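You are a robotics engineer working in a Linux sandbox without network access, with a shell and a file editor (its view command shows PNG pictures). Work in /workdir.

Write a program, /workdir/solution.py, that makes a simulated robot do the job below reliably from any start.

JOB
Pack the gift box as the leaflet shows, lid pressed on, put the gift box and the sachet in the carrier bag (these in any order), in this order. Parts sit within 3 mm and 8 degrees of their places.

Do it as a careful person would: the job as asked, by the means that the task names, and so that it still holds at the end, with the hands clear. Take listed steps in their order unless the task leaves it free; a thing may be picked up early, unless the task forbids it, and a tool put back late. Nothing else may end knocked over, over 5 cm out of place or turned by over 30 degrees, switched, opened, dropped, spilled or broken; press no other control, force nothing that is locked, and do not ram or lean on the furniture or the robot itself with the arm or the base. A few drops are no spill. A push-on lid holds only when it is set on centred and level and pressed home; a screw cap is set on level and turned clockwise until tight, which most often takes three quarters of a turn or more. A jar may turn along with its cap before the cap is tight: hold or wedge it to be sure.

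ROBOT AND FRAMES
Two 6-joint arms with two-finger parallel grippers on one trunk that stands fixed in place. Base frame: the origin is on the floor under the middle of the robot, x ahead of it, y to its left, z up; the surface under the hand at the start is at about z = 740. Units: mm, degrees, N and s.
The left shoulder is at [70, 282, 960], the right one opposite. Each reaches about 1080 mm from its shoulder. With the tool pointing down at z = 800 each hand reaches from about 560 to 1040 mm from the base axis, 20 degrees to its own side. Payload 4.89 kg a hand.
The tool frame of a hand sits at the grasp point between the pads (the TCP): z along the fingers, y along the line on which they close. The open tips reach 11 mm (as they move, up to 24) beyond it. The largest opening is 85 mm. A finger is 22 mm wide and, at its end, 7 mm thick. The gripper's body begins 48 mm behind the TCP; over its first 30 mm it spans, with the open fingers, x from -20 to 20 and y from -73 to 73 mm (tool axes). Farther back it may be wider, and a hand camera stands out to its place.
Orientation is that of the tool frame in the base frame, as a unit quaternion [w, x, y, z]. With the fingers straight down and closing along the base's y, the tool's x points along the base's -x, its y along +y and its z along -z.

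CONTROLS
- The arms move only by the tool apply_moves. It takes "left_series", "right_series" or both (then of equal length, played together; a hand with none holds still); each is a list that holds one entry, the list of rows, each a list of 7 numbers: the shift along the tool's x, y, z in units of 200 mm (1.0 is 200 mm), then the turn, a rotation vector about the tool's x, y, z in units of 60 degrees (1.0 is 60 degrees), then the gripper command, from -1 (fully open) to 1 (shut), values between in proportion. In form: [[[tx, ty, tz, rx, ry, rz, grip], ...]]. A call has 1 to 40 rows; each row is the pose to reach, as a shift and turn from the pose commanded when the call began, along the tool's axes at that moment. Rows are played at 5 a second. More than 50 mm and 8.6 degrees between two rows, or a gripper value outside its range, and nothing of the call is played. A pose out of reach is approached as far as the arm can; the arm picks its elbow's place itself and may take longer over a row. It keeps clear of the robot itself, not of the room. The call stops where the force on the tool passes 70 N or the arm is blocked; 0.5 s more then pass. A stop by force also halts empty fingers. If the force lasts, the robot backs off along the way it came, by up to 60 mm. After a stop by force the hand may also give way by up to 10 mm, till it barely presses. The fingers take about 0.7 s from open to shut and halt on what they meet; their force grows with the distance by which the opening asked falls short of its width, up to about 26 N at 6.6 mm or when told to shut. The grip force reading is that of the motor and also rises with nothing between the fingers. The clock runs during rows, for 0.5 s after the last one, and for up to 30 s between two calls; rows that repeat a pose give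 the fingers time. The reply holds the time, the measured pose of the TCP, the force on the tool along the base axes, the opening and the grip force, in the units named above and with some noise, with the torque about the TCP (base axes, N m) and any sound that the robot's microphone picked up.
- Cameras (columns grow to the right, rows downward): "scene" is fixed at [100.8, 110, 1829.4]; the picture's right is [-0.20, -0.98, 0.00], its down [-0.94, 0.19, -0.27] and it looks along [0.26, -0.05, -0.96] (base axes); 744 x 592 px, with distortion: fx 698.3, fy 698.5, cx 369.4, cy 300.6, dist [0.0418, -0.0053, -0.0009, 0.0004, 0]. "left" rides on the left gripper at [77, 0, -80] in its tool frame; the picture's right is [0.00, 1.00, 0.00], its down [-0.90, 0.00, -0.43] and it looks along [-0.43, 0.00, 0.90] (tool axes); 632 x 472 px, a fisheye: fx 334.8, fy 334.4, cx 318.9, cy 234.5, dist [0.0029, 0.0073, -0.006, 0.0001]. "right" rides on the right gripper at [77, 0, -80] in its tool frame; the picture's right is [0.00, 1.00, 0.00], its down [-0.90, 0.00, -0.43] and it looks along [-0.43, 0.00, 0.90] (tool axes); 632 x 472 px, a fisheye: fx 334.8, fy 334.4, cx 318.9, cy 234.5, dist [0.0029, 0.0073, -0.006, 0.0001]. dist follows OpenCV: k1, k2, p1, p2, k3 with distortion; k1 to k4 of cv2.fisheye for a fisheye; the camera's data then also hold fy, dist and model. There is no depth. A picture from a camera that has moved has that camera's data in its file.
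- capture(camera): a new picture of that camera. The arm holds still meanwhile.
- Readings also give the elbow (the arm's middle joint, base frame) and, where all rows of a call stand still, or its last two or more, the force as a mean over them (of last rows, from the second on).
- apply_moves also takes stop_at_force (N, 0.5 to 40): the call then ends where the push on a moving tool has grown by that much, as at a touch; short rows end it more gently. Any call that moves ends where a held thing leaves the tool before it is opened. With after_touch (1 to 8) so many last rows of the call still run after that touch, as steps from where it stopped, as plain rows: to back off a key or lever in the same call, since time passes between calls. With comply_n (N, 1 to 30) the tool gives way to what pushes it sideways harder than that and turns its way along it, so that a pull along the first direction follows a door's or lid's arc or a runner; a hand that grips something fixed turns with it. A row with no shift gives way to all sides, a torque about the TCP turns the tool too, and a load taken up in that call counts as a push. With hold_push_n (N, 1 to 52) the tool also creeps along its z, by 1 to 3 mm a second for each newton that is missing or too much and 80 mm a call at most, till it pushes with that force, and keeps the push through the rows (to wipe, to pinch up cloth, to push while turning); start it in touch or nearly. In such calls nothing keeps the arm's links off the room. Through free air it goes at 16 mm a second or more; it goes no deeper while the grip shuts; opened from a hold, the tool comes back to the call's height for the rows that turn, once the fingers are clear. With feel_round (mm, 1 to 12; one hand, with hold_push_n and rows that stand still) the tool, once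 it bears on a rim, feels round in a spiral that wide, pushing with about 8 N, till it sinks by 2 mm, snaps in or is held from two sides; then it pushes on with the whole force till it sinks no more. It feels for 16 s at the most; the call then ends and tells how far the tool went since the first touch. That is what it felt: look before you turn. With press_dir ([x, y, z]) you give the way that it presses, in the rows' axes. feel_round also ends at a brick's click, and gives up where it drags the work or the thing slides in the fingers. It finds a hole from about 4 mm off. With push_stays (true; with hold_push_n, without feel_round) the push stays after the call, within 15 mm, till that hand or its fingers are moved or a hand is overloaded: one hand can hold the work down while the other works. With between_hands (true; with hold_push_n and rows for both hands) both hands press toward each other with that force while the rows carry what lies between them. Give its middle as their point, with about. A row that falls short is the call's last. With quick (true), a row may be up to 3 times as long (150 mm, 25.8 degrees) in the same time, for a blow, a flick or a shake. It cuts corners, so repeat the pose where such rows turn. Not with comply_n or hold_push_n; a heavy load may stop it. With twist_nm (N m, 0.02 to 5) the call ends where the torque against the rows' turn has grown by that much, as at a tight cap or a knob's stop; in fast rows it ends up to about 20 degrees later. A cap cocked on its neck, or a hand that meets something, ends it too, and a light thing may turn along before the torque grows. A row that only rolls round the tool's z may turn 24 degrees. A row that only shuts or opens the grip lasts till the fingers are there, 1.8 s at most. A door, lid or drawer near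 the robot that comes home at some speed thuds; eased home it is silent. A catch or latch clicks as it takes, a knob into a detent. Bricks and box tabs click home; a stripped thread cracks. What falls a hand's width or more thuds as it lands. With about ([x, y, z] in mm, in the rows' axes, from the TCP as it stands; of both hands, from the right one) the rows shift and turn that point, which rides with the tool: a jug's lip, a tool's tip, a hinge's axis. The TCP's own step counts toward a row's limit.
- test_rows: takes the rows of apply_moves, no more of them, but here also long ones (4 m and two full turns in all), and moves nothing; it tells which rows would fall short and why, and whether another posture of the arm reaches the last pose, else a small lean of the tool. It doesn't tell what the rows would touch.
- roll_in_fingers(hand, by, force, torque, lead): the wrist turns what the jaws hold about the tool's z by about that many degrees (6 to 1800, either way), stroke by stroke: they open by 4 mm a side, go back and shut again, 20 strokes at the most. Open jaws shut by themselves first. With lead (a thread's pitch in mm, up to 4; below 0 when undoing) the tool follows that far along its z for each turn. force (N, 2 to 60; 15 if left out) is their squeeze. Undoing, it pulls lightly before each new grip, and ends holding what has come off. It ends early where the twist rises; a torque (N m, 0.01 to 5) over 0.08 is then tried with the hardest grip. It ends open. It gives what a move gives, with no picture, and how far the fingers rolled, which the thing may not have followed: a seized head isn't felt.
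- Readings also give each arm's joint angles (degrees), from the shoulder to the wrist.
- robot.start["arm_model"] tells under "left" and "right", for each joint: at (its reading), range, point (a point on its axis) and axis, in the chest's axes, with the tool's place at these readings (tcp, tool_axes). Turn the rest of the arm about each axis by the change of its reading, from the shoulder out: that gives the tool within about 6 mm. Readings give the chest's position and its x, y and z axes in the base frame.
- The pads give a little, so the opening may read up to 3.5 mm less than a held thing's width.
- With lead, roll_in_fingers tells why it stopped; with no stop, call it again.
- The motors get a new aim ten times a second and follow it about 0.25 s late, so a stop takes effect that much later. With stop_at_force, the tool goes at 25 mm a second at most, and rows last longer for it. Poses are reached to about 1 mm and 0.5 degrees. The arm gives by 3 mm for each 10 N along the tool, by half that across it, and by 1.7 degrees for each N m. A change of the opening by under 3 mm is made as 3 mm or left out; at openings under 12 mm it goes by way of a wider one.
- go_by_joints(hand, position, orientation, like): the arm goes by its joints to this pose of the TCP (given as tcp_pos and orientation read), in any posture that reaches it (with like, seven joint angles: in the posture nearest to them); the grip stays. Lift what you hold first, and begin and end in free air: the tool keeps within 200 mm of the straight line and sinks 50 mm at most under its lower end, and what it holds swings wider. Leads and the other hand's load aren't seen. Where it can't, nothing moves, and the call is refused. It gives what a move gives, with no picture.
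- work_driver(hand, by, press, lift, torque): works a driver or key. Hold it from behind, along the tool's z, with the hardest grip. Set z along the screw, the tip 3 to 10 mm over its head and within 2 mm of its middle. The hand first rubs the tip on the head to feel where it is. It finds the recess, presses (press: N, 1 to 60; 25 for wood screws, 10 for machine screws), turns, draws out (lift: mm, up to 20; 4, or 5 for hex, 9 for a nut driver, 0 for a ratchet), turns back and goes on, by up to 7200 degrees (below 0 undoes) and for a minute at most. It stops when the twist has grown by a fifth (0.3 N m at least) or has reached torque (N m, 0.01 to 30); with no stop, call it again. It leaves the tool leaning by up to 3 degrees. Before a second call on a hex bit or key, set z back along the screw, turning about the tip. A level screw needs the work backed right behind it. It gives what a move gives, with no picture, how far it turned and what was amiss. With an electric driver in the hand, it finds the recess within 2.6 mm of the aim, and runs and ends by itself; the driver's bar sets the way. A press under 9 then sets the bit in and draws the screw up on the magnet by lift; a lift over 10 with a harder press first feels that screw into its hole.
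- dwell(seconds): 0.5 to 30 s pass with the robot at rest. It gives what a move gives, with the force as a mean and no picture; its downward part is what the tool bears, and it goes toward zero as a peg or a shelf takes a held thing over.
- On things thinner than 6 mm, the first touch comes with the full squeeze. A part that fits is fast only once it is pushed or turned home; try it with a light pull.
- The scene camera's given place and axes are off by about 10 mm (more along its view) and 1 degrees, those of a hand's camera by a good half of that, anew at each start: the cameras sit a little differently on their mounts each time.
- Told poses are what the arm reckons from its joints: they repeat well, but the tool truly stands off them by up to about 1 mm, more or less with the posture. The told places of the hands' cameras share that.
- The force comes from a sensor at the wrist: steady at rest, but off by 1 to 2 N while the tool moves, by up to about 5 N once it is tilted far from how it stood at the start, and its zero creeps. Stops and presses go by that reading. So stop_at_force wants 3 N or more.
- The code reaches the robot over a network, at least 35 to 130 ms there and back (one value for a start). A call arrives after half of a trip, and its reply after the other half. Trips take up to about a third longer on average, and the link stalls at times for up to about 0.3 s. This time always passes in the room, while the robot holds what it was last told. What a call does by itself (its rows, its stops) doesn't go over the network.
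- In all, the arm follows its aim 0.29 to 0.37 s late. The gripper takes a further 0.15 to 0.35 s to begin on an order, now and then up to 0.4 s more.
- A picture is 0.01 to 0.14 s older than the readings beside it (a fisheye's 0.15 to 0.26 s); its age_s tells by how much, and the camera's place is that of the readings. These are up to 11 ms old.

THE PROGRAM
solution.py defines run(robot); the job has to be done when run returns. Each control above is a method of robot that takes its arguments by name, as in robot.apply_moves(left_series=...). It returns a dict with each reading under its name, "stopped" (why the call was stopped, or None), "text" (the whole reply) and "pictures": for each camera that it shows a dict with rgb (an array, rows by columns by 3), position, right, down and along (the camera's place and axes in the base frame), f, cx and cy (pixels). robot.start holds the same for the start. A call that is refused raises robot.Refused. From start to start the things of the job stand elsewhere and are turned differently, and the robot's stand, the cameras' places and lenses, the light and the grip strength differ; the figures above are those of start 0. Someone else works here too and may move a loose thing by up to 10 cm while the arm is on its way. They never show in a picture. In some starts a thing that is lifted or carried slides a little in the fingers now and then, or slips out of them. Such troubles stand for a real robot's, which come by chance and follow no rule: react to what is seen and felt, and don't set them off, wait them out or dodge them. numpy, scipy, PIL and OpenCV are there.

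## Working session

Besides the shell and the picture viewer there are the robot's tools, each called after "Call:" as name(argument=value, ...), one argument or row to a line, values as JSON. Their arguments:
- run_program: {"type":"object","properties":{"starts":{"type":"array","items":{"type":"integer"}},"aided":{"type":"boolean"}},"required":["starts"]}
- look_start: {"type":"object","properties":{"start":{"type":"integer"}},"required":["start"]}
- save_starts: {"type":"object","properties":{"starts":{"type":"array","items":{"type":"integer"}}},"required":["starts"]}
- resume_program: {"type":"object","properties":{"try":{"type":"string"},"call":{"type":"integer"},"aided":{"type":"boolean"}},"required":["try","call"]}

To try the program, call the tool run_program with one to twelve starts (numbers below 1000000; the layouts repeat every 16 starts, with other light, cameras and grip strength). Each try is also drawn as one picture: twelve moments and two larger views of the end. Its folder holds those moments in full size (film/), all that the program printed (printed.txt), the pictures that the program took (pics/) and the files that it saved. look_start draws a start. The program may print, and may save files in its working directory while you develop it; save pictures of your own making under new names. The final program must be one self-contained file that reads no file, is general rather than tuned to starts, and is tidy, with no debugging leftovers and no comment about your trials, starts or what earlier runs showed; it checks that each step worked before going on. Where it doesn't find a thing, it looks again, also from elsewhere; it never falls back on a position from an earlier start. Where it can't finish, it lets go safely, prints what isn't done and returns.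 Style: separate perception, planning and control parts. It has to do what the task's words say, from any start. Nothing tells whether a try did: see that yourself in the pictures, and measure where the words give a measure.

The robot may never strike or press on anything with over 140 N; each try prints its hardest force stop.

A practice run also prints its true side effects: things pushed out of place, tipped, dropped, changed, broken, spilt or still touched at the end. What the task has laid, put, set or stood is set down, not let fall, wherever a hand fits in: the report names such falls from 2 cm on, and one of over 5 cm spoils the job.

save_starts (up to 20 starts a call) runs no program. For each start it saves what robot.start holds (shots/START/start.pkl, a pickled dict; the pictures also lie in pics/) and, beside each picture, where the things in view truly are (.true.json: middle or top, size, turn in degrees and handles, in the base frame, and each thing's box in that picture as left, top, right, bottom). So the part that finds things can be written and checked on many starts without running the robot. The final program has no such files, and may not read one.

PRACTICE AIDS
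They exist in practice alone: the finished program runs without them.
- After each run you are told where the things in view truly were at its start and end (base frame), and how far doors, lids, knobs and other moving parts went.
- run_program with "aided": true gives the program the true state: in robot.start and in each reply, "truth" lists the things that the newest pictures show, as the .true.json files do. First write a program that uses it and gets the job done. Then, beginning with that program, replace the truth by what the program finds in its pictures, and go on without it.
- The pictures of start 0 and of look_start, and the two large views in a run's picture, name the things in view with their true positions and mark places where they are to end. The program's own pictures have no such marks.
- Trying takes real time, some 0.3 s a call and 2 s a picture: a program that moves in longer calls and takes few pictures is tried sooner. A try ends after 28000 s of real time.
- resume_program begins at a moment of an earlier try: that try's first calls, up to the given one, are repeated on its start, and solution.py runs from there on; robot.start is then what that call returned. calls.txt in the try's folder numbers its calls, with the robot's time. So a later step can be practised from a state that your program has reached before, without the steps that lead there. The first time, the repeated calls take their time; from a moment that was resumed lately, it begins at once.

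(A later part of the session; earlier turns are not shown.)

View /tmp/a.png

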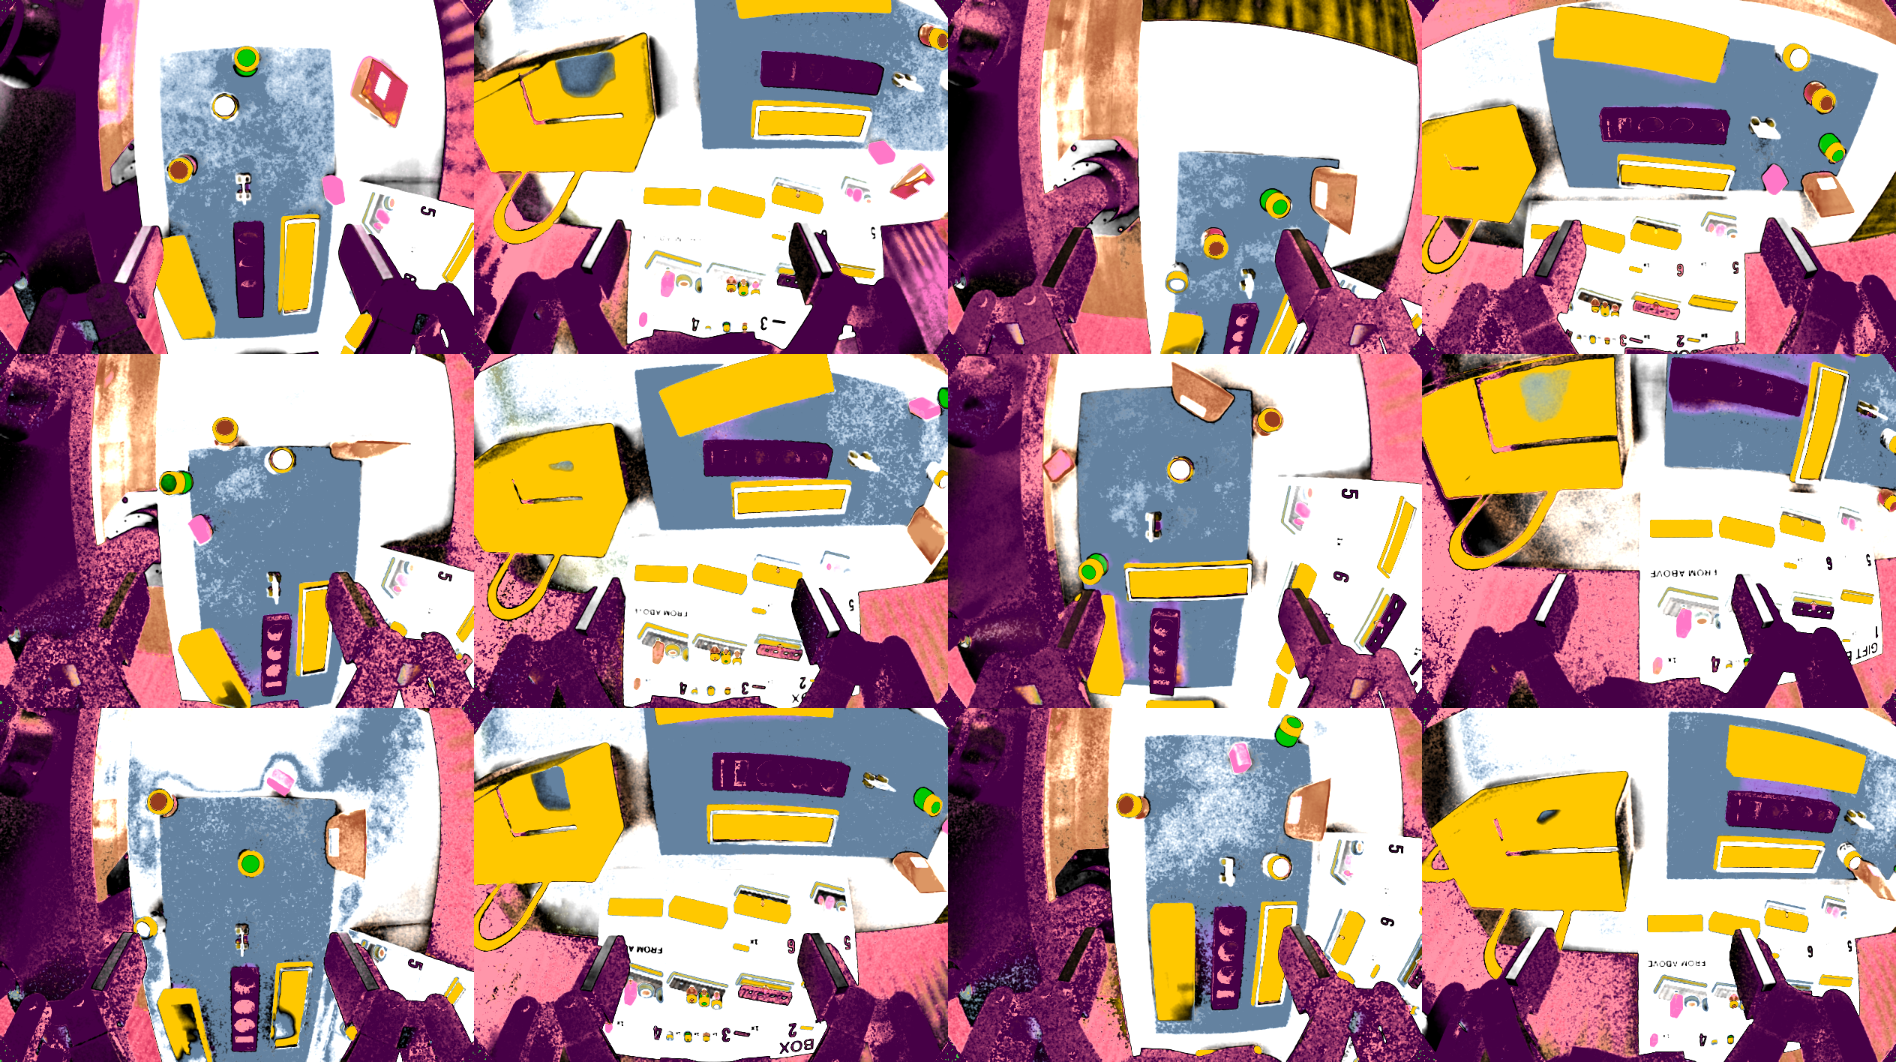

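```bash
cd /workdir && ls -la . dev runs && cat dev/p0_head.py
```

```text
.:
total 64
drwxr-xr-x  7 agent agent  4096 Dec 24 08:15 .
drwxr-xr-x 22 root  root   4096 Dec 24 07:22 ..
drwxr-xr-x  2 agent agent  4096 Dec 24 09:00 dev
drwxr-xr-x  2 agent agent  4096 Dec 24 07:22 pics
drwxr-xr-x 25 agent agent  4096 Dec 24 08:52 runs
drwxr-xr-x 18 agent agent  4096 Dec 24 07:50 shots
-rw-r--r--  1 agent agent 31046 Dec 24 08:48 solution.py
drwxr-xr-x  3 agent agent  4096 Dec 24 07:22 start0

dev:
total 112
drwxr-xr-x 2 agent agent  4096 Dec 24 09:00 .
drwxr-xr-x 7 agent agent  4096 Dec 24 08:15 ..
-rw-r--r-- 1 agent agent  2413 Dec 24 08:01 base.py
-rw-r--r-- 1 agent agent   604 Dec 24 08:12 cal6.pkl
-rw-r--r-- 1 agent agent  5413 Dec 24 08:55 cal_survey.pkl
-rw-r--r-- 1 agent agent  3512 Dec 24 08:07 cam.py
-rw-r--r-- 1 agent agent  1664 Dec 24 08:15 dbg.py
-rw-r--r-- 1 agent agent   176 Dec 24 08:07 fix6L.npy
-rw-r--r-- 1 agent agent   176 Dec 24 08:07 fix6R.npy
-rw-r--r-- 1 agent agent  2993 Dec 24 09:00 lib.py
-rw-r--r-- 1 agent agent  6109 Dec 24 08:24 mech.py
-rw-r--r-- 1 agent agent  2373 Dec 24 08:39 mech2.py
-rw-r--r-- 1 agent agent  1216 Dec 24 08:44 mech3.py
-rw-r--r-- 1 agent agent  5495 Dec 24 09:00 p0_head.py
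-rw-r--r-- 1 agent agent 13217 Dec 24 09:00 p1_models.py
-rw-r--r-- 1 agent agent  9896 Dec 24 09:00 p2_view.py
-rw-r--r-- 1 agent agent  7505 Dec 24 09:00 p3_search.py
-rw-r--r-- 1 agent agent  4036 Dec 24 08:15 p6_control.py
-rw-r--r-- 1 agent agent   945 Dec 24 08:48 survey.py

runs:
total 100
drwxr-xr-x 25 agent agent 4096 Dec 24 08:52 .
drwxr-xr-x  7 agent agent 4096 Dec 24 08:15 ..
drwxr-xr-x  4 agent agent 4096 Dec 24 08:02 002_start2
drwxr-xr-x  4 agent agent 4096 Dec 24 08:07 003_start6
drwxr-xr-x  4 agent agent 4096 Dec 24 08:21 004_start14
drwxr-xr-x  4 agent agent 4096 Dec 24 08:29 005_start3
drwxr-xr-x  4 agent agent 4096 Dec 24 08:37 006_start3
drwxr-xr-x  4 agent agent 4096 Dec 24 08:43 007_start3
drwxr-xr-x  4 agent agent 4096 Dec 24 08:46 008_start3
drwxr-xr-x  4 agent agent 4096 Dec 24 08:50 009_start16
drwxr-xr-x  4 agent agent 4096 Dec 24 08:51 009_start17
drwxr-xr-x  4 agent agent 4096 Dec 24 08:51 009_start18
drwxr-xr-x  4 agent agent 4096 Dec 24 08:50 009_start19
drwxr-xr-x  4 agent agent 4096 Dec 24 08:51 009_start20
drwxr-xr-x  4 agent agent 4096 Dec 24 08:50 009_start21
drwxr-xr-x  4 agent agent 4096 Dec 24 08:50 009_start22
drwxr-xr-x  4 agent agent 4096 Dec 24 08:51 009_start23
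drwxr-xr-x  4 agent agent 4096 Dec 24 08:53 010_start24
drwxr-xr-x  4 agent agent 4096 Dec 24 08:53 010_start25
drwxr-xr-x  4 agent agent 4096 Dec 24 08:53 010_start26
drwxr-xr-x  4 agent agent 4096 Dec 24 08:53 010_start27
drwxr-xr-x  4 agent agent 4096 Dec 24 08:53 010_start28
drwxr-xr-x  4 agent agent 4096 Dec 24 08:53 010_start29
drwxr-xr-x  4 agent agent 4096 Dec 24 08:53 010_start30
drwxr-xr-x  4 agent agent 4096 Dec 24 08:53 010_start31
"""Packs the gift box as its leaflet shows and puts the box and the sachet into the carrier bag.

The file has five parts: geometry, models of the things, perception, planning, control, and the
job that strings them together. Units are mm, degrees and N; a pose is a 4 x 4 matrix.
"""
import itertools
from dataclasses import dataclass, field

import cv2
import numpy as np
from scipy import ndimage
from scipy.spatial import ConvexHull
from scipy.spatial.transform import Rotation


class Trouble(Exception):
    """A step did not work out; the job looks again and tries once more."""


# ======================================================================================
# Geometry
# ======================================================================================

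X, Y, Z = np.eye(3)


def unit(v):
    v = np.asarray(v, float)
    return v / (np.linalg.norm(v, axis=-1, keepdims=True) + 1e-12)


def pose(p=(0, 0, 0), R=np.eye(3)):
    T = np.eye(4)
    T[:3, :3], T[:3, 3] = R, p
    return T


def shift(x=0.0, y=0.0, z=0.0):
    return pose((x, y, z))


def turn(axis, degrees):
    """A pure rotation about an axis through the origin."""
    return pose(R=cv2.Rodrigues(unit(axis) * np.radians(degrees))[0])


def twist(v):
    """The pose for three shifts and a rotation vector."""
    return pose(v[:3], cv2.Rodrigues(np.radians(np.asarray(v[3:6], float)))[0])


def rotation_vector(R):
    return Rotation.from_matrix(R[:3, :3]).as_rotvec(degrees=True)


def inverse(T):
    return pose(-T[:3, :3].T @ T[:3, 3], T[:3, :3].T)


def carry(T, points):
    return np.asarray(points, float) @ T[:3, :3].T + T[:3, 3]


def angle(a, b):
    return float(np.degrees(np.arccos(np.clip(unit(a) @ unit(b), -1, 1))))


def wrap(degrees, period=360):
    return (degrees + period / 2) % period - period / 2


def heading(v):
    return float(np.degrees(np.arctan2(v[1], v[0])))


def apart(A, B):
    """Distance and angle between two poses."""
    return (float(np.linalg.norm(A[:3, 3] - B[:3, 3])),
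            float(np.linalg.norm(rotation_vector(A[:3, :3].T @ B[:3, :3]))))


def raising(up):
    """The shortest turn that points the given direction upward."""
    return turn(np.cross(up, Z) + 1e-9 * X, angle(up, Z))


def levelled(T):
    return pose(T[:3, 3], raising(T[:3, 2])[:3, :3] @ T[:3, :3])


def tool_down(p, yaw=0.0, pitch=0.0):
    """A tool pose with the fingers down; at yaw 0 the camera is on the robot's side."""
    return pose(p) @ turn(Z, yaw) @ turn(Y, 180 + pitch)


def lean_and_yaw(T):
    """A tool's orientation as its lean from straight down (a rotation vector) and its yaw."""
    lean = unit(np.cross(-Z, T[:3, 2])) * angle(-Z, T[:3, 2])
    return lean, heading(-(twist([0, 0, 0, *-lean]) @ T)[:3, 0])


def orientation_path(start, end, spin=None):
    """Orientations between two tool poses as a function of 0..1, and the degrees on the way.

    Of the two ways round the vertical, the one nearer to spin is taken.
    """
    (lean0, yaw0), (lean1, yaw1) = lean_and_yaw(start), lean_and_yaw(end)
    yawing = (spin or 0) + wrap(yaw1 - yaw0 - (spin or 0))

    def between(s):
        return (twist([0, 0, 0, *(lean0 + s * (lean1 - lean0))]) @ tool_down((0, 0, 0), yaw0 + s * yawing))[:3, :3]

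    return between, abs(yawing) + np.linalg.norm(lean1 - lean0)


@dataclass
class Block:
    """An oriented cuboid, or a cylinder about its z: it hides things and is in a hand's way."""
    T: np.ndarray
    half: np.ndarray
    round: bool = False

    def moved(self, T):
        return Block(T @ self.T, self.half, self.round)

    def distance(self, points):
        """Signed distance of points from the block."""
        q = np.abs((points - self.T[:3, 3]) @ self.T[:3, :3])
        if self.round:
            q = np.stack([np.hypot(q[..., 0], q[..., 1]), q[..., 2]], -1) - self.half[1:]
        else:
            q = q - self.half
        return np.linalg.norm(np.maximum(q, 0), axis=-1) + np.minimum(q.max(axis=-1), 0)

    def entry(self, eye, ways, margin):
        """After how many of its lengths each way from the eye meets the block, or infinity."""
        origin = (eye - self.T[:3, 3]) @ self.T[:3, :3]
        ways = ways @ self.T[:3, :3] + 1e-9
        a, b = (-self.half - margin - origin) / ways, (self.half + margin - origin) / ways
        enter, leave = np.minimum(a, b), np.maximum(a, b)
        if self.round:
            square = ways[..., 0] ** 2 + ways[..., 1] ** 2
            nearest = -(ways[..., :2] @ origin[:2]) / square
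            chord = nearest ** 2 + ((self.half[0] + margin) ** 2 - origin[:2] @ origin[:2]) / square
            chord = np.sqrt(np.maximum(chord, 0))[..., None]
            enter[..., :2], leave[..., :2] = nearest[..., None] - chord, nearest[..., None] + chord
        enter, leave = enter.max(axis=-1), leave.min(axis=-1)
        return np.where((enter < leave) & (leave > 0), enter, np.inf)

    def skin(self, step):
        """Points all over the surface."""
        axes = [np.linspace(-h, h, int(np.ceil(2 * h / step)) + 1) for h in self.half]
        grid = np.stack(np.meshgrid(*axes), -1).reshape(-1, 3)
        grid = grid[np.isclose(np.abs(grid), self.half).any(axis=1)]
        if self.round:
            grid[:, :2] /= np.maximum(1, np.linalg.norm(grid[:, :2], axis=1) / self.half[0])[:, None]
        return carry(self.T, grid)


def block(low, high):
    low, high = np.asarray(low, float), np.asarray(high, float)
    return Block(pose((low + high) / 2), np.abs(high - low) / 2)
```

```bash
cd /workdir && cat dev/p1_models.py dev/p2_view.py
```

```text
# ======================================================================================
# Models: the gripper and the things of the job
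# ======================================================================================

CAMERA_MOUNT = shift(76.9, 0, -79.85) @ turn(Y, -25.46) @ turn(Z, 90)
WIDEST = 85.0


def tip_reach(opening):
    """How far the finger tips stand beyond the TCP; they swing forward as they shut."""
    return float(np.sqrt(57.5 ** 2 - (opening / 2 - 5.7) ** 2) - 33.0)


def bar(a, b, half_x, half_thickness):
    """A link of the finger mechanism between two points given as (y, z)."""
    a, b = np.array([0, *a], float), np.array([0, *b], float)
    along = unit(b - a)
    frame = pose((a + b) / 2, np.column_stack([X, np.cross(along, X), along]))
    return Block(frame, np.array([half_x, half_thickness, np.linalg.norm(b - a) / 2 + half_thickness]))


def finger_blocks(opening):
    """The two fingers and their links in the tool frame, the pads first."""
    y, tip = opening / 2, tip_reach(opening)
    inner, outer = (y + 7.5, tip - 44.5), (y + 25.5, tip - 51.0)
    knuckle = (62.0 - max(0.0, 44.0 - opening) * 0.14, -66.0 - opening * 0.25)
    parts = [block((-11, y, tip - 38), (11, y + 7.5, tip)),
             block((-7, y + 7.5, tip - 38), (7, y + 14, tip - 11)),
             bar(inner, outer, 13.5, 6.5), bar(inner, (13.2, -77.5), 19.5, 6.5), bar(outer, knuckle, 13.5, 6.5),
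             bar(knuckle, (30.6, -83.5), 13.5, 6.5)]
    return [side for part in parts for side in (part, part.moved(turn(Z, 180)))]


PALM = [block((-30, -38, -92), (30, 38, -64)), block((-40, -40, -190), (40, 40, -92))]
CAMERA_HOUSING = [Block(CAMERA_MOUNT @ shift(z=-16), np.array([18.0, 18.0, 18.0]))]

# Colour keys: weights on white-balanced RGB that are higher on a thing than around it.
GOLD_KEY = np.array([0.6, 0.4, -1.0])
PINK_KEY = np.array([1.0, -1.0, 0.0])
COPPER_KEY = np.array([1.0, -0.5, -1.0])
GREEN_KEY = np.array([-0.4, 1.0, -0.6])
WHITE_KEY = np.array([0.0, 0.0, 0.6])
DARK_KEY = np.array([-0.2, -0.2, -0.2])
NO_KEY = np.zeros(3)

COLOURS = ["gold", "pink", "green", "brown", "copper", "white", "dark", "mat"]
OUTLINE, CORNER, MARK = 0, 1, 2


class Shape:
    """A rigid thing: sample points on its edges and coloured faces, and the room it takes.

    An OUTLINE edge shows only against the background, a CORNER also between two faces in view,
    and a MARK wherever its face is in view. rests lists the directions of the thing that may
    point up, each with the turn about the vertical after which the thing looks the same.
    """

    def __init__(self, size, colour, rests):
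        self.size, self.colour, self.rests = np.array(size, float), COLOURS.index(colour), rests
        self.solids = [block(-self.size / 2, self.size / 2)]
        self.blinds = []
        self.edges, self.paints, self.corners = np.zeros((0, 19)), np.zeros((0, 7)), np.zeros((0, 3))

    def line(self, a, b, face1, face2, kind, key=NO_KEY, out=None, step=2.5):
        a, b = np.asarray(a, float), np.asarray(b, float)
        count = max(1, int(np.linalg.norm(b - a) / step))
        out = unit(np.add(face1, face2)) if out is None else out
        rows = [[*(a + (b - a) * (k + 0.5) / count), *unit(b - a), *face1, *face2, *out, *key, kind]
                for k in range(count)]
        self.edges = np.vstack([self.edges, rows])

    def loop(self, ring, key=NO_KEY, step=2.5):
        """A closed line on a level face; the key is higher inside."""
        for a, b, side in sides_of(ring):
            self.line(a, b, Z, Z, MARK, key, side, step)

    def loft(self, rings, keys, step=2.5, creases=True):
        """A convex body through level rings, from the foot up; one key for each band."""
        rings = np.array(rings, float)
        self.corners = np.vstack([self.corners, *rings])
        after = np.roll(rings, -1, axis=1)
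        sides = unit(np.cross(after[1:] - rings[:-1], rings[1:] - after[:-1]))
        bands = [np.tile(-Z, (rings.shape[1], 1)), *sides, np.tile(Z, (rings.shape[1], 1))]
        for level, ring in enumerate(rings):
            key = keys[min(level, len(keys) - 1)]
            for k, point in enumerate(ring):
                edges = [(after[level, k], bands[level][k], bands[level + 1][k])]
                if level < len(sides):
                    edges.append((rings[level + 1, k], sides[level, k - 1], sides[level, k]))
                for end, face1, face2 in edges:
                    kind = CORNER if creases and face1 @ face2 < 0.5 else OUTLINE
                    self.line(point, end, face1, face2, kind, key, step=step)

    def paint(self, points, normals, colour):
        """Sample points that show the given colour."""
        points = np.asarray(points, float)
        rows = [points, np.broadcast_to(normals, points.shape), np.full((len(points), 1), COLOURS.index(colour))]
        self.paints = np.vstack([self.paints, np.hstack(rows)])

    def paint_cuboid(self, colour, step):
        half = self.size / 2
        for axis, sign in itertools.product(range(3), (-1, 1)):
            spans = [[sign * h] if k == axis else np.linspace(-h + 2.5, h - 2.5, int(2 * h / step) + 2)
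                     for k, h in enumerate(half)]
            if np.delete(half, axis).min() > 2.5:
                self.paint(list(itertools.product(*spans)), sign * np.eye(3)[axis], colour)

    def lowest(self, T):
        return float(carry(T, self.corners)[:, 2].min())

    def resting(self, up, yaw, place):
        """The pose of the thing on a level place, with one of its directions pointing up."""
        T = turn(Z, yaw) @ raising(up)
        return pose(place) @ shift(z=-self.lowest(T)) @ T


def rectangle(length, width, z, x=0.0):
    return np.array([[x + a * length / 2, b * width / 2, z] for a, b in ((1, 1), (-1, 1), (-1, -1), (1, -1))])


def circle(radius, z, x=0.0, count=40):
    t = np.arange(count) * 2 * np.pi / count
    return np.column_stack([x + radius * np.cos(t), radius * np.sin(t), np.full(count, z)])


def sides_of(ring):
    """Start, end and outward normal of each side of a level polygon."""
    return [(a, b, unit(np.cross(b - a, Z))) for a, b in zip(ring, np.roll(ring, -1, axis=0))]


def cuboid_shape(size, key, colour, rests, step, rounding=0.0, creases=True):
    shape = Shape(size, colour, rests)
    length, width, height = shape.size - rounding
    shape.loft([rectangle(length, width, z) for z in (-height / 2, height / 2)], [key], step, creases)
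    shape.paint_cuboid(colour, 4 * step)
    return shape


def pot_shape(colour, key):
    """A round pot with a gold cap that bears a disc of the pot's colour."""
    shape = Shape((34, 34, 40), colour, [(Z, 0), (X, 360), (-Z, 0)])
    shape.solids[0].round = True
    cap_foot = 7.2
    shape.loft([circle(15.6, -19.8), circle(17, -18.4), circle(16.95, cap_foot), circle(16.8, 18.6),
                circle(15.6, 19.8)], [key, key, NO_KEY, NO_KEY], 1.5)
    shape.loop(circle(11.55, 20))
    for a, b, side in sides_of(circle(17, cap_foot)):
        shape.line(a, b, side, side, MARK, out=Z)
    for z in (-16, -9, -2, 3, 10.5, 16):
        shape.paint(circle(17, z, count=12), circle(1, 0, count=12), "gold" if z > cap_foot else colour)
    shape.paint(np.vstack([circle(8, 20, count=10), circle(3.5, 20, count=4)]), Z, colour)
    shape.paint(circle(14.3, 20, count=16), Z, "gold")
    shape.paint(np.vstack([circle(13, -20, count=12), circle(6, -20, count=6)]), -Z, colour)
    return shape


INSERT_SIZE = (175.6, 43.6, 24.0)
WELLS_X = (-65.85, -23.8, 18.3)
POCKET_X, SLOT_X = 54.0, 77.0
INSERT_TOP = 19.0


def add_holes(shape, z):
    for ring in [circle(17.8, z, x) for x in WELLS_X] + [rectangle(17.6, 33.6, z, POCKET_X)]:
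        shape.loop(ring)
    shape.loop(rectangle(3.6, 35.6, z, SLOT_X), DARK_KEY / 2)


def insert_shape():
    shape = cuboid_shape(INSERT_SIZE, DARK_KEY, "dark", [(Z, 360), (Y, 360)], 3.0)
    add_holes(shape, INSERT_SIZE[2] / 2)
    return shape


def box_shape(packed=()):
    """The open box, a white neck on a gold foot, with the named parts in their places."""
    shape = Shape((190, 58, 18), "dark" if packed else "gold", [(Z, 360 if packed else 180)])
    shape.corners = shape.solids[0].skin(1e3)
    for length, width, sign in [(183.4, 51.4, 1)] + [(177.2, 45.0, -1)] * (not packed):
        for a, b, side in sides_of(rectangle(length, width, 9)):
            shape.line(a, b, Z, sign * side, OUTLINE, WHITE_KEY, step=3.0)
    for ring, key in ((rectangle(183.4, 51.4, 1), WHITE_KEY), (rectangle(189.8, 57.6, -8.5), GOLD_KEY)):
        for a, b, side in sides_of(ring):
            shape.line(a, b, side, side, MARK, key, -Z, step=5.0)
    along = np.linspace(-85, 85, 15)
    shape.paint([(x, y, 9) for x in along for y in (-24.2, 24.2)], Z, "white")
    shape.paint([(x, y, 9) for x in (-90.2, 90.2) for y in (-15, -5, 5, 15)], Z, "white")
    if not packed:
        shape.paint([(0.85 * x, y, -5) for x in along for y in (-8, 8)], Z, "gold")
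        return shape
    for a, b, side in sides_of(rectangle(*INSERT_SIZE[:2], INSERT_TOP)):
        shape.line(a, b, Z, side, CORNER, DARK_KEY)
    add_holes(shape, INSERT_TOP)
    shape.blinds = [SHAPES[name].solids[0].moved(PLACES[name]) for name in packed]
    shape.solids += shape.blinds
    shape.blinds[0] = shape.blinds[0].moved(shift(z=-1.5))
    top = np.array([(x, y, INSERT_TOP) for x in np.linspace(-84, 84, 25) for y in (-18, -6, 6, 18)])
    for name, solid in zip(packed[1:], shape.blinds[1:]):
        top = top[solid.distance(top) > 3]
        for row in SHAPES[name].paints[SHAPES[name].paints[:, 5] > 0.9]:
            shape.paint(carry(PLACES[name] @ shift(z=1.5), [row[:3]]), Z, COLOURS[int(row[6])])
    shape.paint(top, Z, "dark")
    return shape


def sachet_shape():
    """A stand-up pouch: a rounded foot that tapers to a flat seam."""
    shape = Shape((82, 34, 95), "copper", [(Z, 180), (unit((0, 1, -0.16)), 360)])
    t = (np.arange(28) + 0.5) * 2 * np.pi / 28
    section = np.column_stack([np.sign(f(t)) * np.abs(f(t)) ** 0.55 for f in (np.cos, np.sin)])
    profile = [(-47.5, 35, 15.8), (-35, 37.4, 16.9), (-18, 38.8, 15.8), (5, 39.9, 11), (28, 40.6, 5.6), (47.5, 41, 1)]
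    rings = [np.column_stack([section * (a, b), np.full(len(t), z)]) for z, a, b in profile]
    shape.loft(rings, [COPPER_KEY], 3.0, creases=False)
    for lower, upper in zip(rings, rings[1:]):
        middle = ((lower + upper) / 2)[::2]
        shape.paint(middle, unit(middle * (0.2, 1, 0)) + 0.15 * Z, "copper")
    shape.paint(rings[0][::2] * (0.7, 0.6, 1), -Z, "copper")
    shape.solids = [block((-39, -17, -47.5), (39, 17, 5)), block((-41, -9, 5), (41, 9, 47.5))]
    return shape


BAG_RIM, HANDLE_TOP = 62.0, 172.0


def bag_shape():
    """The open carrier bag, with an upright handle on each long wall."""
    shape = Shape((237, 132, 2 * BAG_RIM), "gold", [(Z, 180)])
    shape.loft([rectangle(235, 130, -BAG_RIM), rectangle(237, 132, BAG_RIM)], [GOLD_KEY], 5.0, creases=False)
    for z in (-30, 10, 50):
        for a, b, _ in sides_of(rectangle(228, 123, z)):
            shape.paint(np.linspace(a, b, 7)[1:], Z, "gold")
    shape.solids += [block((-55, y - 6, BAG_RIM), (55, y + 6, HANDLE_TOP)) for y in (-66, 66)]
    return shape


def mat_shape():
    shape = Shape((520, 260, 6), "mat", [(Z, 180)])
    shape.corners = shape.solids[0].skin(1e3)
    shape.loop(rectangle(520, 260, 3), DARK_KEY, 10.0)
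    shape.paint([(x, y, 3) for x in np.linspace(-250, 250, 15) for y in np.linspace(-120, 120, 7)], Z, "mat")
    return shape


def leaflet_shape():
    """The white board with the leaflet, leaning back before a dark wall; its y runs up the page."""
    shape = Shape((420, 326, 4), "white", [(turn(X, -54)[:3, 2], 360)])
    shape.corners = shape.solids[0].skin(1e3)
    shape.loop(rectangle(420, 326, 0), -DARK_KEY, 8.0)
    shape.paint([(x, y, 2) for x in np.linspace(-200, 200, 11) for y in np.linspace(-150, 150, 9)], Z, "white")
    shape.paint([(x, y, 2) for x in (-220, 220) for y in np.linspace(0, 160, 9)], Z, "dark")
    shape.paint([(x, 173, 2) for x in np.linspace(-200, 200, 11)], Z, "dark")
    return shape


SHAPES = {
    "insert": insert_shape(),
    "face cream": pot_shape("white", NO_KEY),
    "clay mask": pot_shape("green", GREEN_KEY),
    "night cream": pot_shape("brown", DARK_KEY),
    "soap": cuboid_shape((16, 32, 40), PINK_KEY, "pink", [(Z, 180), (X, 180), (Y, 180)], 1.5, rounding=0.6),
    "tag": cuboid_shape((34, 2, 40), WHITE_KEY, "white", [(Z, 180), (Y, 180)], 1.2, creases=False),
    "lid": cuboid_shape((190, 58, 41), GOLD_KEY, "gold", [(Z, 180), (Y, 180)], 3.5, rounding=0.2),
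    "box": box_shape(),
    "shut box": cuboid_shape((190, 58, 51), GOLD_KEY, "gold", [(Z, 180), (Y, 180)], 3.5, rounding=0.2),
    "sachet": sachet_shape(),
    "bag": bag_shape(),
    "mat": mat_shape(),
    "leaflet": leaflet_shape(),
}

# What the leaflet shows: the parts in their order, each with its place in the box.
PLACES = {
    "insert": shift(z=7),
    "face cream": shift(WELLS_X[0], 0, 15),
    "clay mask": shift(WELLS_X[1], 0, 15),
    "night cream": shift(WELLS_X[2], 0, 15),
    "soap": shift(POCKET_X, 0, 15),
    "tag": shift(SLOT_X, 0, 15) @ turn(Z, 90),
    "lid": shift(z=21.5),
}

# ======================================================================================
# Perception
# ======================================================================================

@dataclass
class Camera:
    """What is learnt about a hand's camera: where it truly sits, and its colour cast."""
    correction: np.ndarray = field(default_factory=lambda: np.eye(4))
    gain: np.ndarray = field(default_factory=lambda: np.ones(3))
    margin: float = 8.0


class View:
    """One picture of a hand's fisheye camera with the hand's pose and opening."""

    def __init__(self, picture, camera, opening):
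        self.camera = camera
        self.raw = cv2.GaussianBlur(np.asarray(picture["rgb"], np.float32), (0, 0), 0.7)
        axes = np.column_stack([picture["right"], picture["down"], picture["along"]])
        self.told = pose(picture["position"], Rotation.from_matrix(axes).as_matrix())
        self.tool = self.told @ inverse(CAMERA_MOUNT)
        self.focal = np.array([picture["f"], picture.get("fy", picture["f"])])
        self.centre = np.array([picture["cx"], picture["cy"]])
        self.lens = np.array(picture["dist"][:4])
        self.hand = [part.moved(self.tool) for part in finger_blocks(opening)[:10] + PALM[:1]]

    @property
    def T(self):
        return self.told @ self.camera.correction

    def _bend(self, t2):
        k = self.lens
        return 1 + t2 * (k[0] + t2 * (k[1] + t2 * (k[2] + t2 * k[3])))

    def pixels(self, points):
        T = self.T
        q = (points - T[:3, 3]) @ T[:3, :3]
        r = np.hypot(q[..., 0], q[..., 1]) + 1e-9
        t = np.arctan2(r, q[..., 2])
        return q[..., :2] * (t * self._bend(np.minimum(t, 1.3) ** 2) / r)[..., None] * self.focal + self.centre

    def rays(self, pixels):
        m = (np.asarray(pixels, float) - self.centre) / self.focal
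        d = np.linalg.norm(m, axis=-1) + 1e-9
        t = d
        for _ in range(4):
            t = d / self._bend(t * t)
        return np.concatenate([m * (np.sin(t) / d)[..., None], np.cos(t)[..., None]], -1) @ self.T[:3, :3].T

    def slopes(self, points):
        """Pixels of points and their change for each mm along the base axes (n x 2 x 3)."""
        uv = self.pixels(points[:, None] + np.vstack([np.zeros(3), 0.01 * np.eye(3)]))
        return uv[:, 0], (uv[:, 1:] - uv[:, :1]).transpose(0, 2, 1) / 0.01

    def framed(self, uv, border=3):
        height, width = self.raw.shape[:2]
        inside = ((uv > border) & (uv < (width - 1 - border, height - 1 - border))).all(axis=-1)
        return inside & (np.linalg.norm((uv - self.centre) / self.focal, axis=-1) < 1.04)

    def shows(self, points, blocks=()):
        """Which points are in the picture and hidden neither by the hand nor by the blocks."""
        return self.framed(self.pixels(points)) & (self.free_way(points - self.T[:3, 3], blocks) >= 1)

    def free_way(self, ways, blocks):
        """After how many of its lengths each way from the camera meets the hand or a block."""
        eye = self.T[:3, 3]
        return np.min([part.entry(eye, ways, self.camera.margin) for part in self.hand]
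                      + [part.entry(eye, ways, 1.0) for part in blocks], axis=0)


def sample(image, uv):
    """Bilinear look-up at pixel places given as rows x columns x 2."""
    uv = uv.astype(np.float32)
    return cv2.remap(image, uv[..., 0], uv[..., 1], cv2.INTER_LINEAR, borderMode=cv2.BORDER_REPLICATE)


# ---- Fitting a shape's edges to pictures ---------------------------------------------

@dataclass
class Edges:
    """Model points in view, and how far along their normals the picture's edges lie from them."""
    index: np.ndarray
    points: np.ndarray
    gradient: np.ndarray
    offset: np.ndarray
    weight: np.ndarray
    expected: np.ndarray


def find_edges(view, shape, T, reach, blocks=()):
    at, direction, face1, face2, out, key = np.split(shape.edges[:, :18], 6, axis=1)
    to_eye = unit(carry(inverse(T), view.T[:3, 3]) - at)
    facing1, facing2 = (to_eye * face1).sum(1), (to_eye * face2).sum(1)
    outline = (facing1 > 0) != (facing2 > 0)
    marked = (shape.edges[:, 18] == MARK) & (facing1 > 0.2)
    crease = (shape.edges[:, 18] == CORNER) & (np.minimum(facing1, facing2) > 0.15)
    index = np.flatnonzero(outline | marked | crease)
    index = index[view.shows(carry(T, at[index]), [*blocks, *(blind.moved(T) for blind in shape.blinds)])]
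    if not len(index):
        return Edges(index, np.zeros((0, 3)), np.zeros((0, 3)), *np.zeros((3, 0)))
    points = carry(T, at[index])
    uv, slopes = view.slopes(points)
    along = unit(np.einsum("nij,nj->ni", slopes, direction[index] @ T[:3, :3].T))
    normal = along[:, ::-1] * (1, -1)
    outward = np.einsum("nij,nj->ni", slopes, out[index] @ T[:3, :3].T)
    normal *= np.where((normal * outward).sum(1) < 0, -1, 1)[:, None]

    steps = np.arange(-np.ceil(reach) - 3, np.ceil(reach) + 3.5)
    line = uv[:, None] + steps[:, None] * normal[:, None]
    profile = sum(sample(view.raw, line + side * along[:, None]) for side in (-1.2, 0, 1.2)) / 3 * view.camera.gain
    strength = np.linalg.norm(profile[:, 2:] - profile[:, :-2], axis=2)
    key = key[index] * ~crease[index, None]
    fall = np.einsum("nsc,nc->ns", profile[:, :-4] - profile[:, 4:], key)
    gate = np.where(key.any(axis=1)[:, None], np.clip(fall / 8, 0, 1), 1)
    before, here, after = strength[:, :-2], strength[:, 1:-1], strength[:, 2:]
    quality = np.where((here >= before) & (here > after), gate * here / (here + 12), 0)
    best = np.argmax(quality * np.exp(-0.5 * (steps[2:-2] / reach) ** 2), axis=1)
    rows = np.arange(len(index))
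    a, b, c = before[rows, best], here[rows, best], after[rows, best]
    offset = steps[2:-2][best] + np.clip(0.5 * (a - c) / (a - 2 * b + c - 1e-6), -0.5, 0.5)
    expected = np.where(crease[index], 0.3, 1.0)
    weight = expected * np.clip((quality[rows, best] - 0.2) / 0.35, 0, 1)
    return Edges(index, points, np.einsum("ni,nij->nj", normal, slopes), offset, weight, expected)


def pose_slopes(edges, about):
    """How the edges' offsets change with a shift and a turn about a point, in base axes."""
    return np.hstack([edges.gradient, np.radians(np.cross(edges.points - about, edges.gradient))])


def robust_weights(edges, left_over, reach):
    return edges.weight / (1 + (left_over / max(0.5, 0.3 * reach)) ** 2) ** 2 / EDGE_NOISE ** 2


def nudged(T, step):
    return pose(T[:3, 3] + step[:3], twist(step)[:3, :3] @ T[:3, :3])


def pose_error(T, guess):
    return np.concatenate([T[:3, 3] - guess[:3, 3], rotation_vector(T[:3, :3] @ guess[:3, :3].T)])


EDGE_NOISE = 1.5


@dataclass
class Fit:
    T: np.ndarray
    support: float
    count: int
    spread: np.ndarray


def fit_shape(views, shape, guess, slack, reaches=(6, 4, 2.5, 1.5), blocks=(), axes=np.eye(3), start=None):
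    """The pose near the guess that lays the shape's edges on those of the pictures.

    slack gives the guess's uncertainty: shifts along and turns about the given axes.
    """
    frame = np.kron(np.eye(2), axes)
    prior = frame @ np.diag(1 / np.square(slack)) @ frame.T
    T = (guess if start is None else start).copy()
    for reach in reaches:
        found = [find_edges(view, shape, T, reach, blocks) for view in views]
        edges = Edges(*(np.concatenate([getattr(e, name) for e in found]) for name in Edges.__annotations__))
        slopes, error, step = pose_slopes(edges, T[:3, 3]), pose_error(T, guess), np.zeros(6)
        for width in (2 * reach, reach, reach):
            weighted = slopes.T * robust_weights(edges, edges.offset - slopes @ step, width)
            normal = weighted @ slopes + prior
            step = np.linalg.solve(normal, weighted @ edges.offset - prior @ error)
        T = nudged(T, step)
    close = np.exp(-0.5 * ((edges.offset - slopes @ step) / 0.9) ** 2)
    support = float((edges.weight * close).sum() / (edges.expected.sum() + 3))
    return Fit(T, support, len(edges.index), np.sqrt(np.diag(frame.T @ np.linalg.inv(normal) @ frame)))


def calibrate(camera, views, things):
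    """Finds where the camera truly sits from views of still things, given as (shape, pose).

    Returns the things' refined poses and the support of the view that fits worst.
    """
    poses = [T.copy() for _, T in things]
    size = 6 + 6 * len(things)
    prior = np.diag(1 / np.square([6, 6, 6, 1, 1, 1] + [30, 30, 30, 10, 10, 10] * len(things)))
    for reach in (14, 10, 7, 5, 3, 2, 1.5, 1.5):
        rows = []
        for number, view in enumerate(views):
            for k, (shape, _) in enumerate(things):
                edges = find_edges(view, shape, poses[k], reach)
                slopes = np.zeros((len(edges.index), size))
                slopes[:, :6] = -pose_slopes(edges, view.T[:3, 3]) @ np.kron(np.eye(2), view.T[:3, :3])
                slopes[:, 6 + 6 * k:12 + 6 * k] = pose_slopes(edges, poses[k][:3, 3])
                rows.append((edges, slopes, number))
        error = np.concatenate([pose_error(camera.correction, np.eye(4)), np.zeros(size - 6)])
        step = np.zeros(size)
        for width in (2 * reach, reach, reach):
            normal, right = prior.copy(), -prior @ error
            for edges, slopes, _ in rows:
                weighted = slopes.T * robust_weights(edges, edges.offset - slopes @ step, width)
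                normal, right = normal + weighted @ slopes, right + weighted @ edges.offset
            step = np.linalg.solve(normal, right)
        camera.correction = camera.correction @ twist(step[:6])
        poses = [nudged(T, step[6 + 6 * k:12 + 6 * k]) for k, T in enumerate(poses)]
    hits, expected = np.zeros(len(views)), np.full(len(views), 3.0)
    for edges, slopes, number in rows:
        hits[number] += (edges.weight * np.exp(-0.5 * ((edges.offset - slopes @ step) / 0.9) ** 2)).sum()
        expected[number] += edges.expected.sum()
    return poses, hits / expected
```

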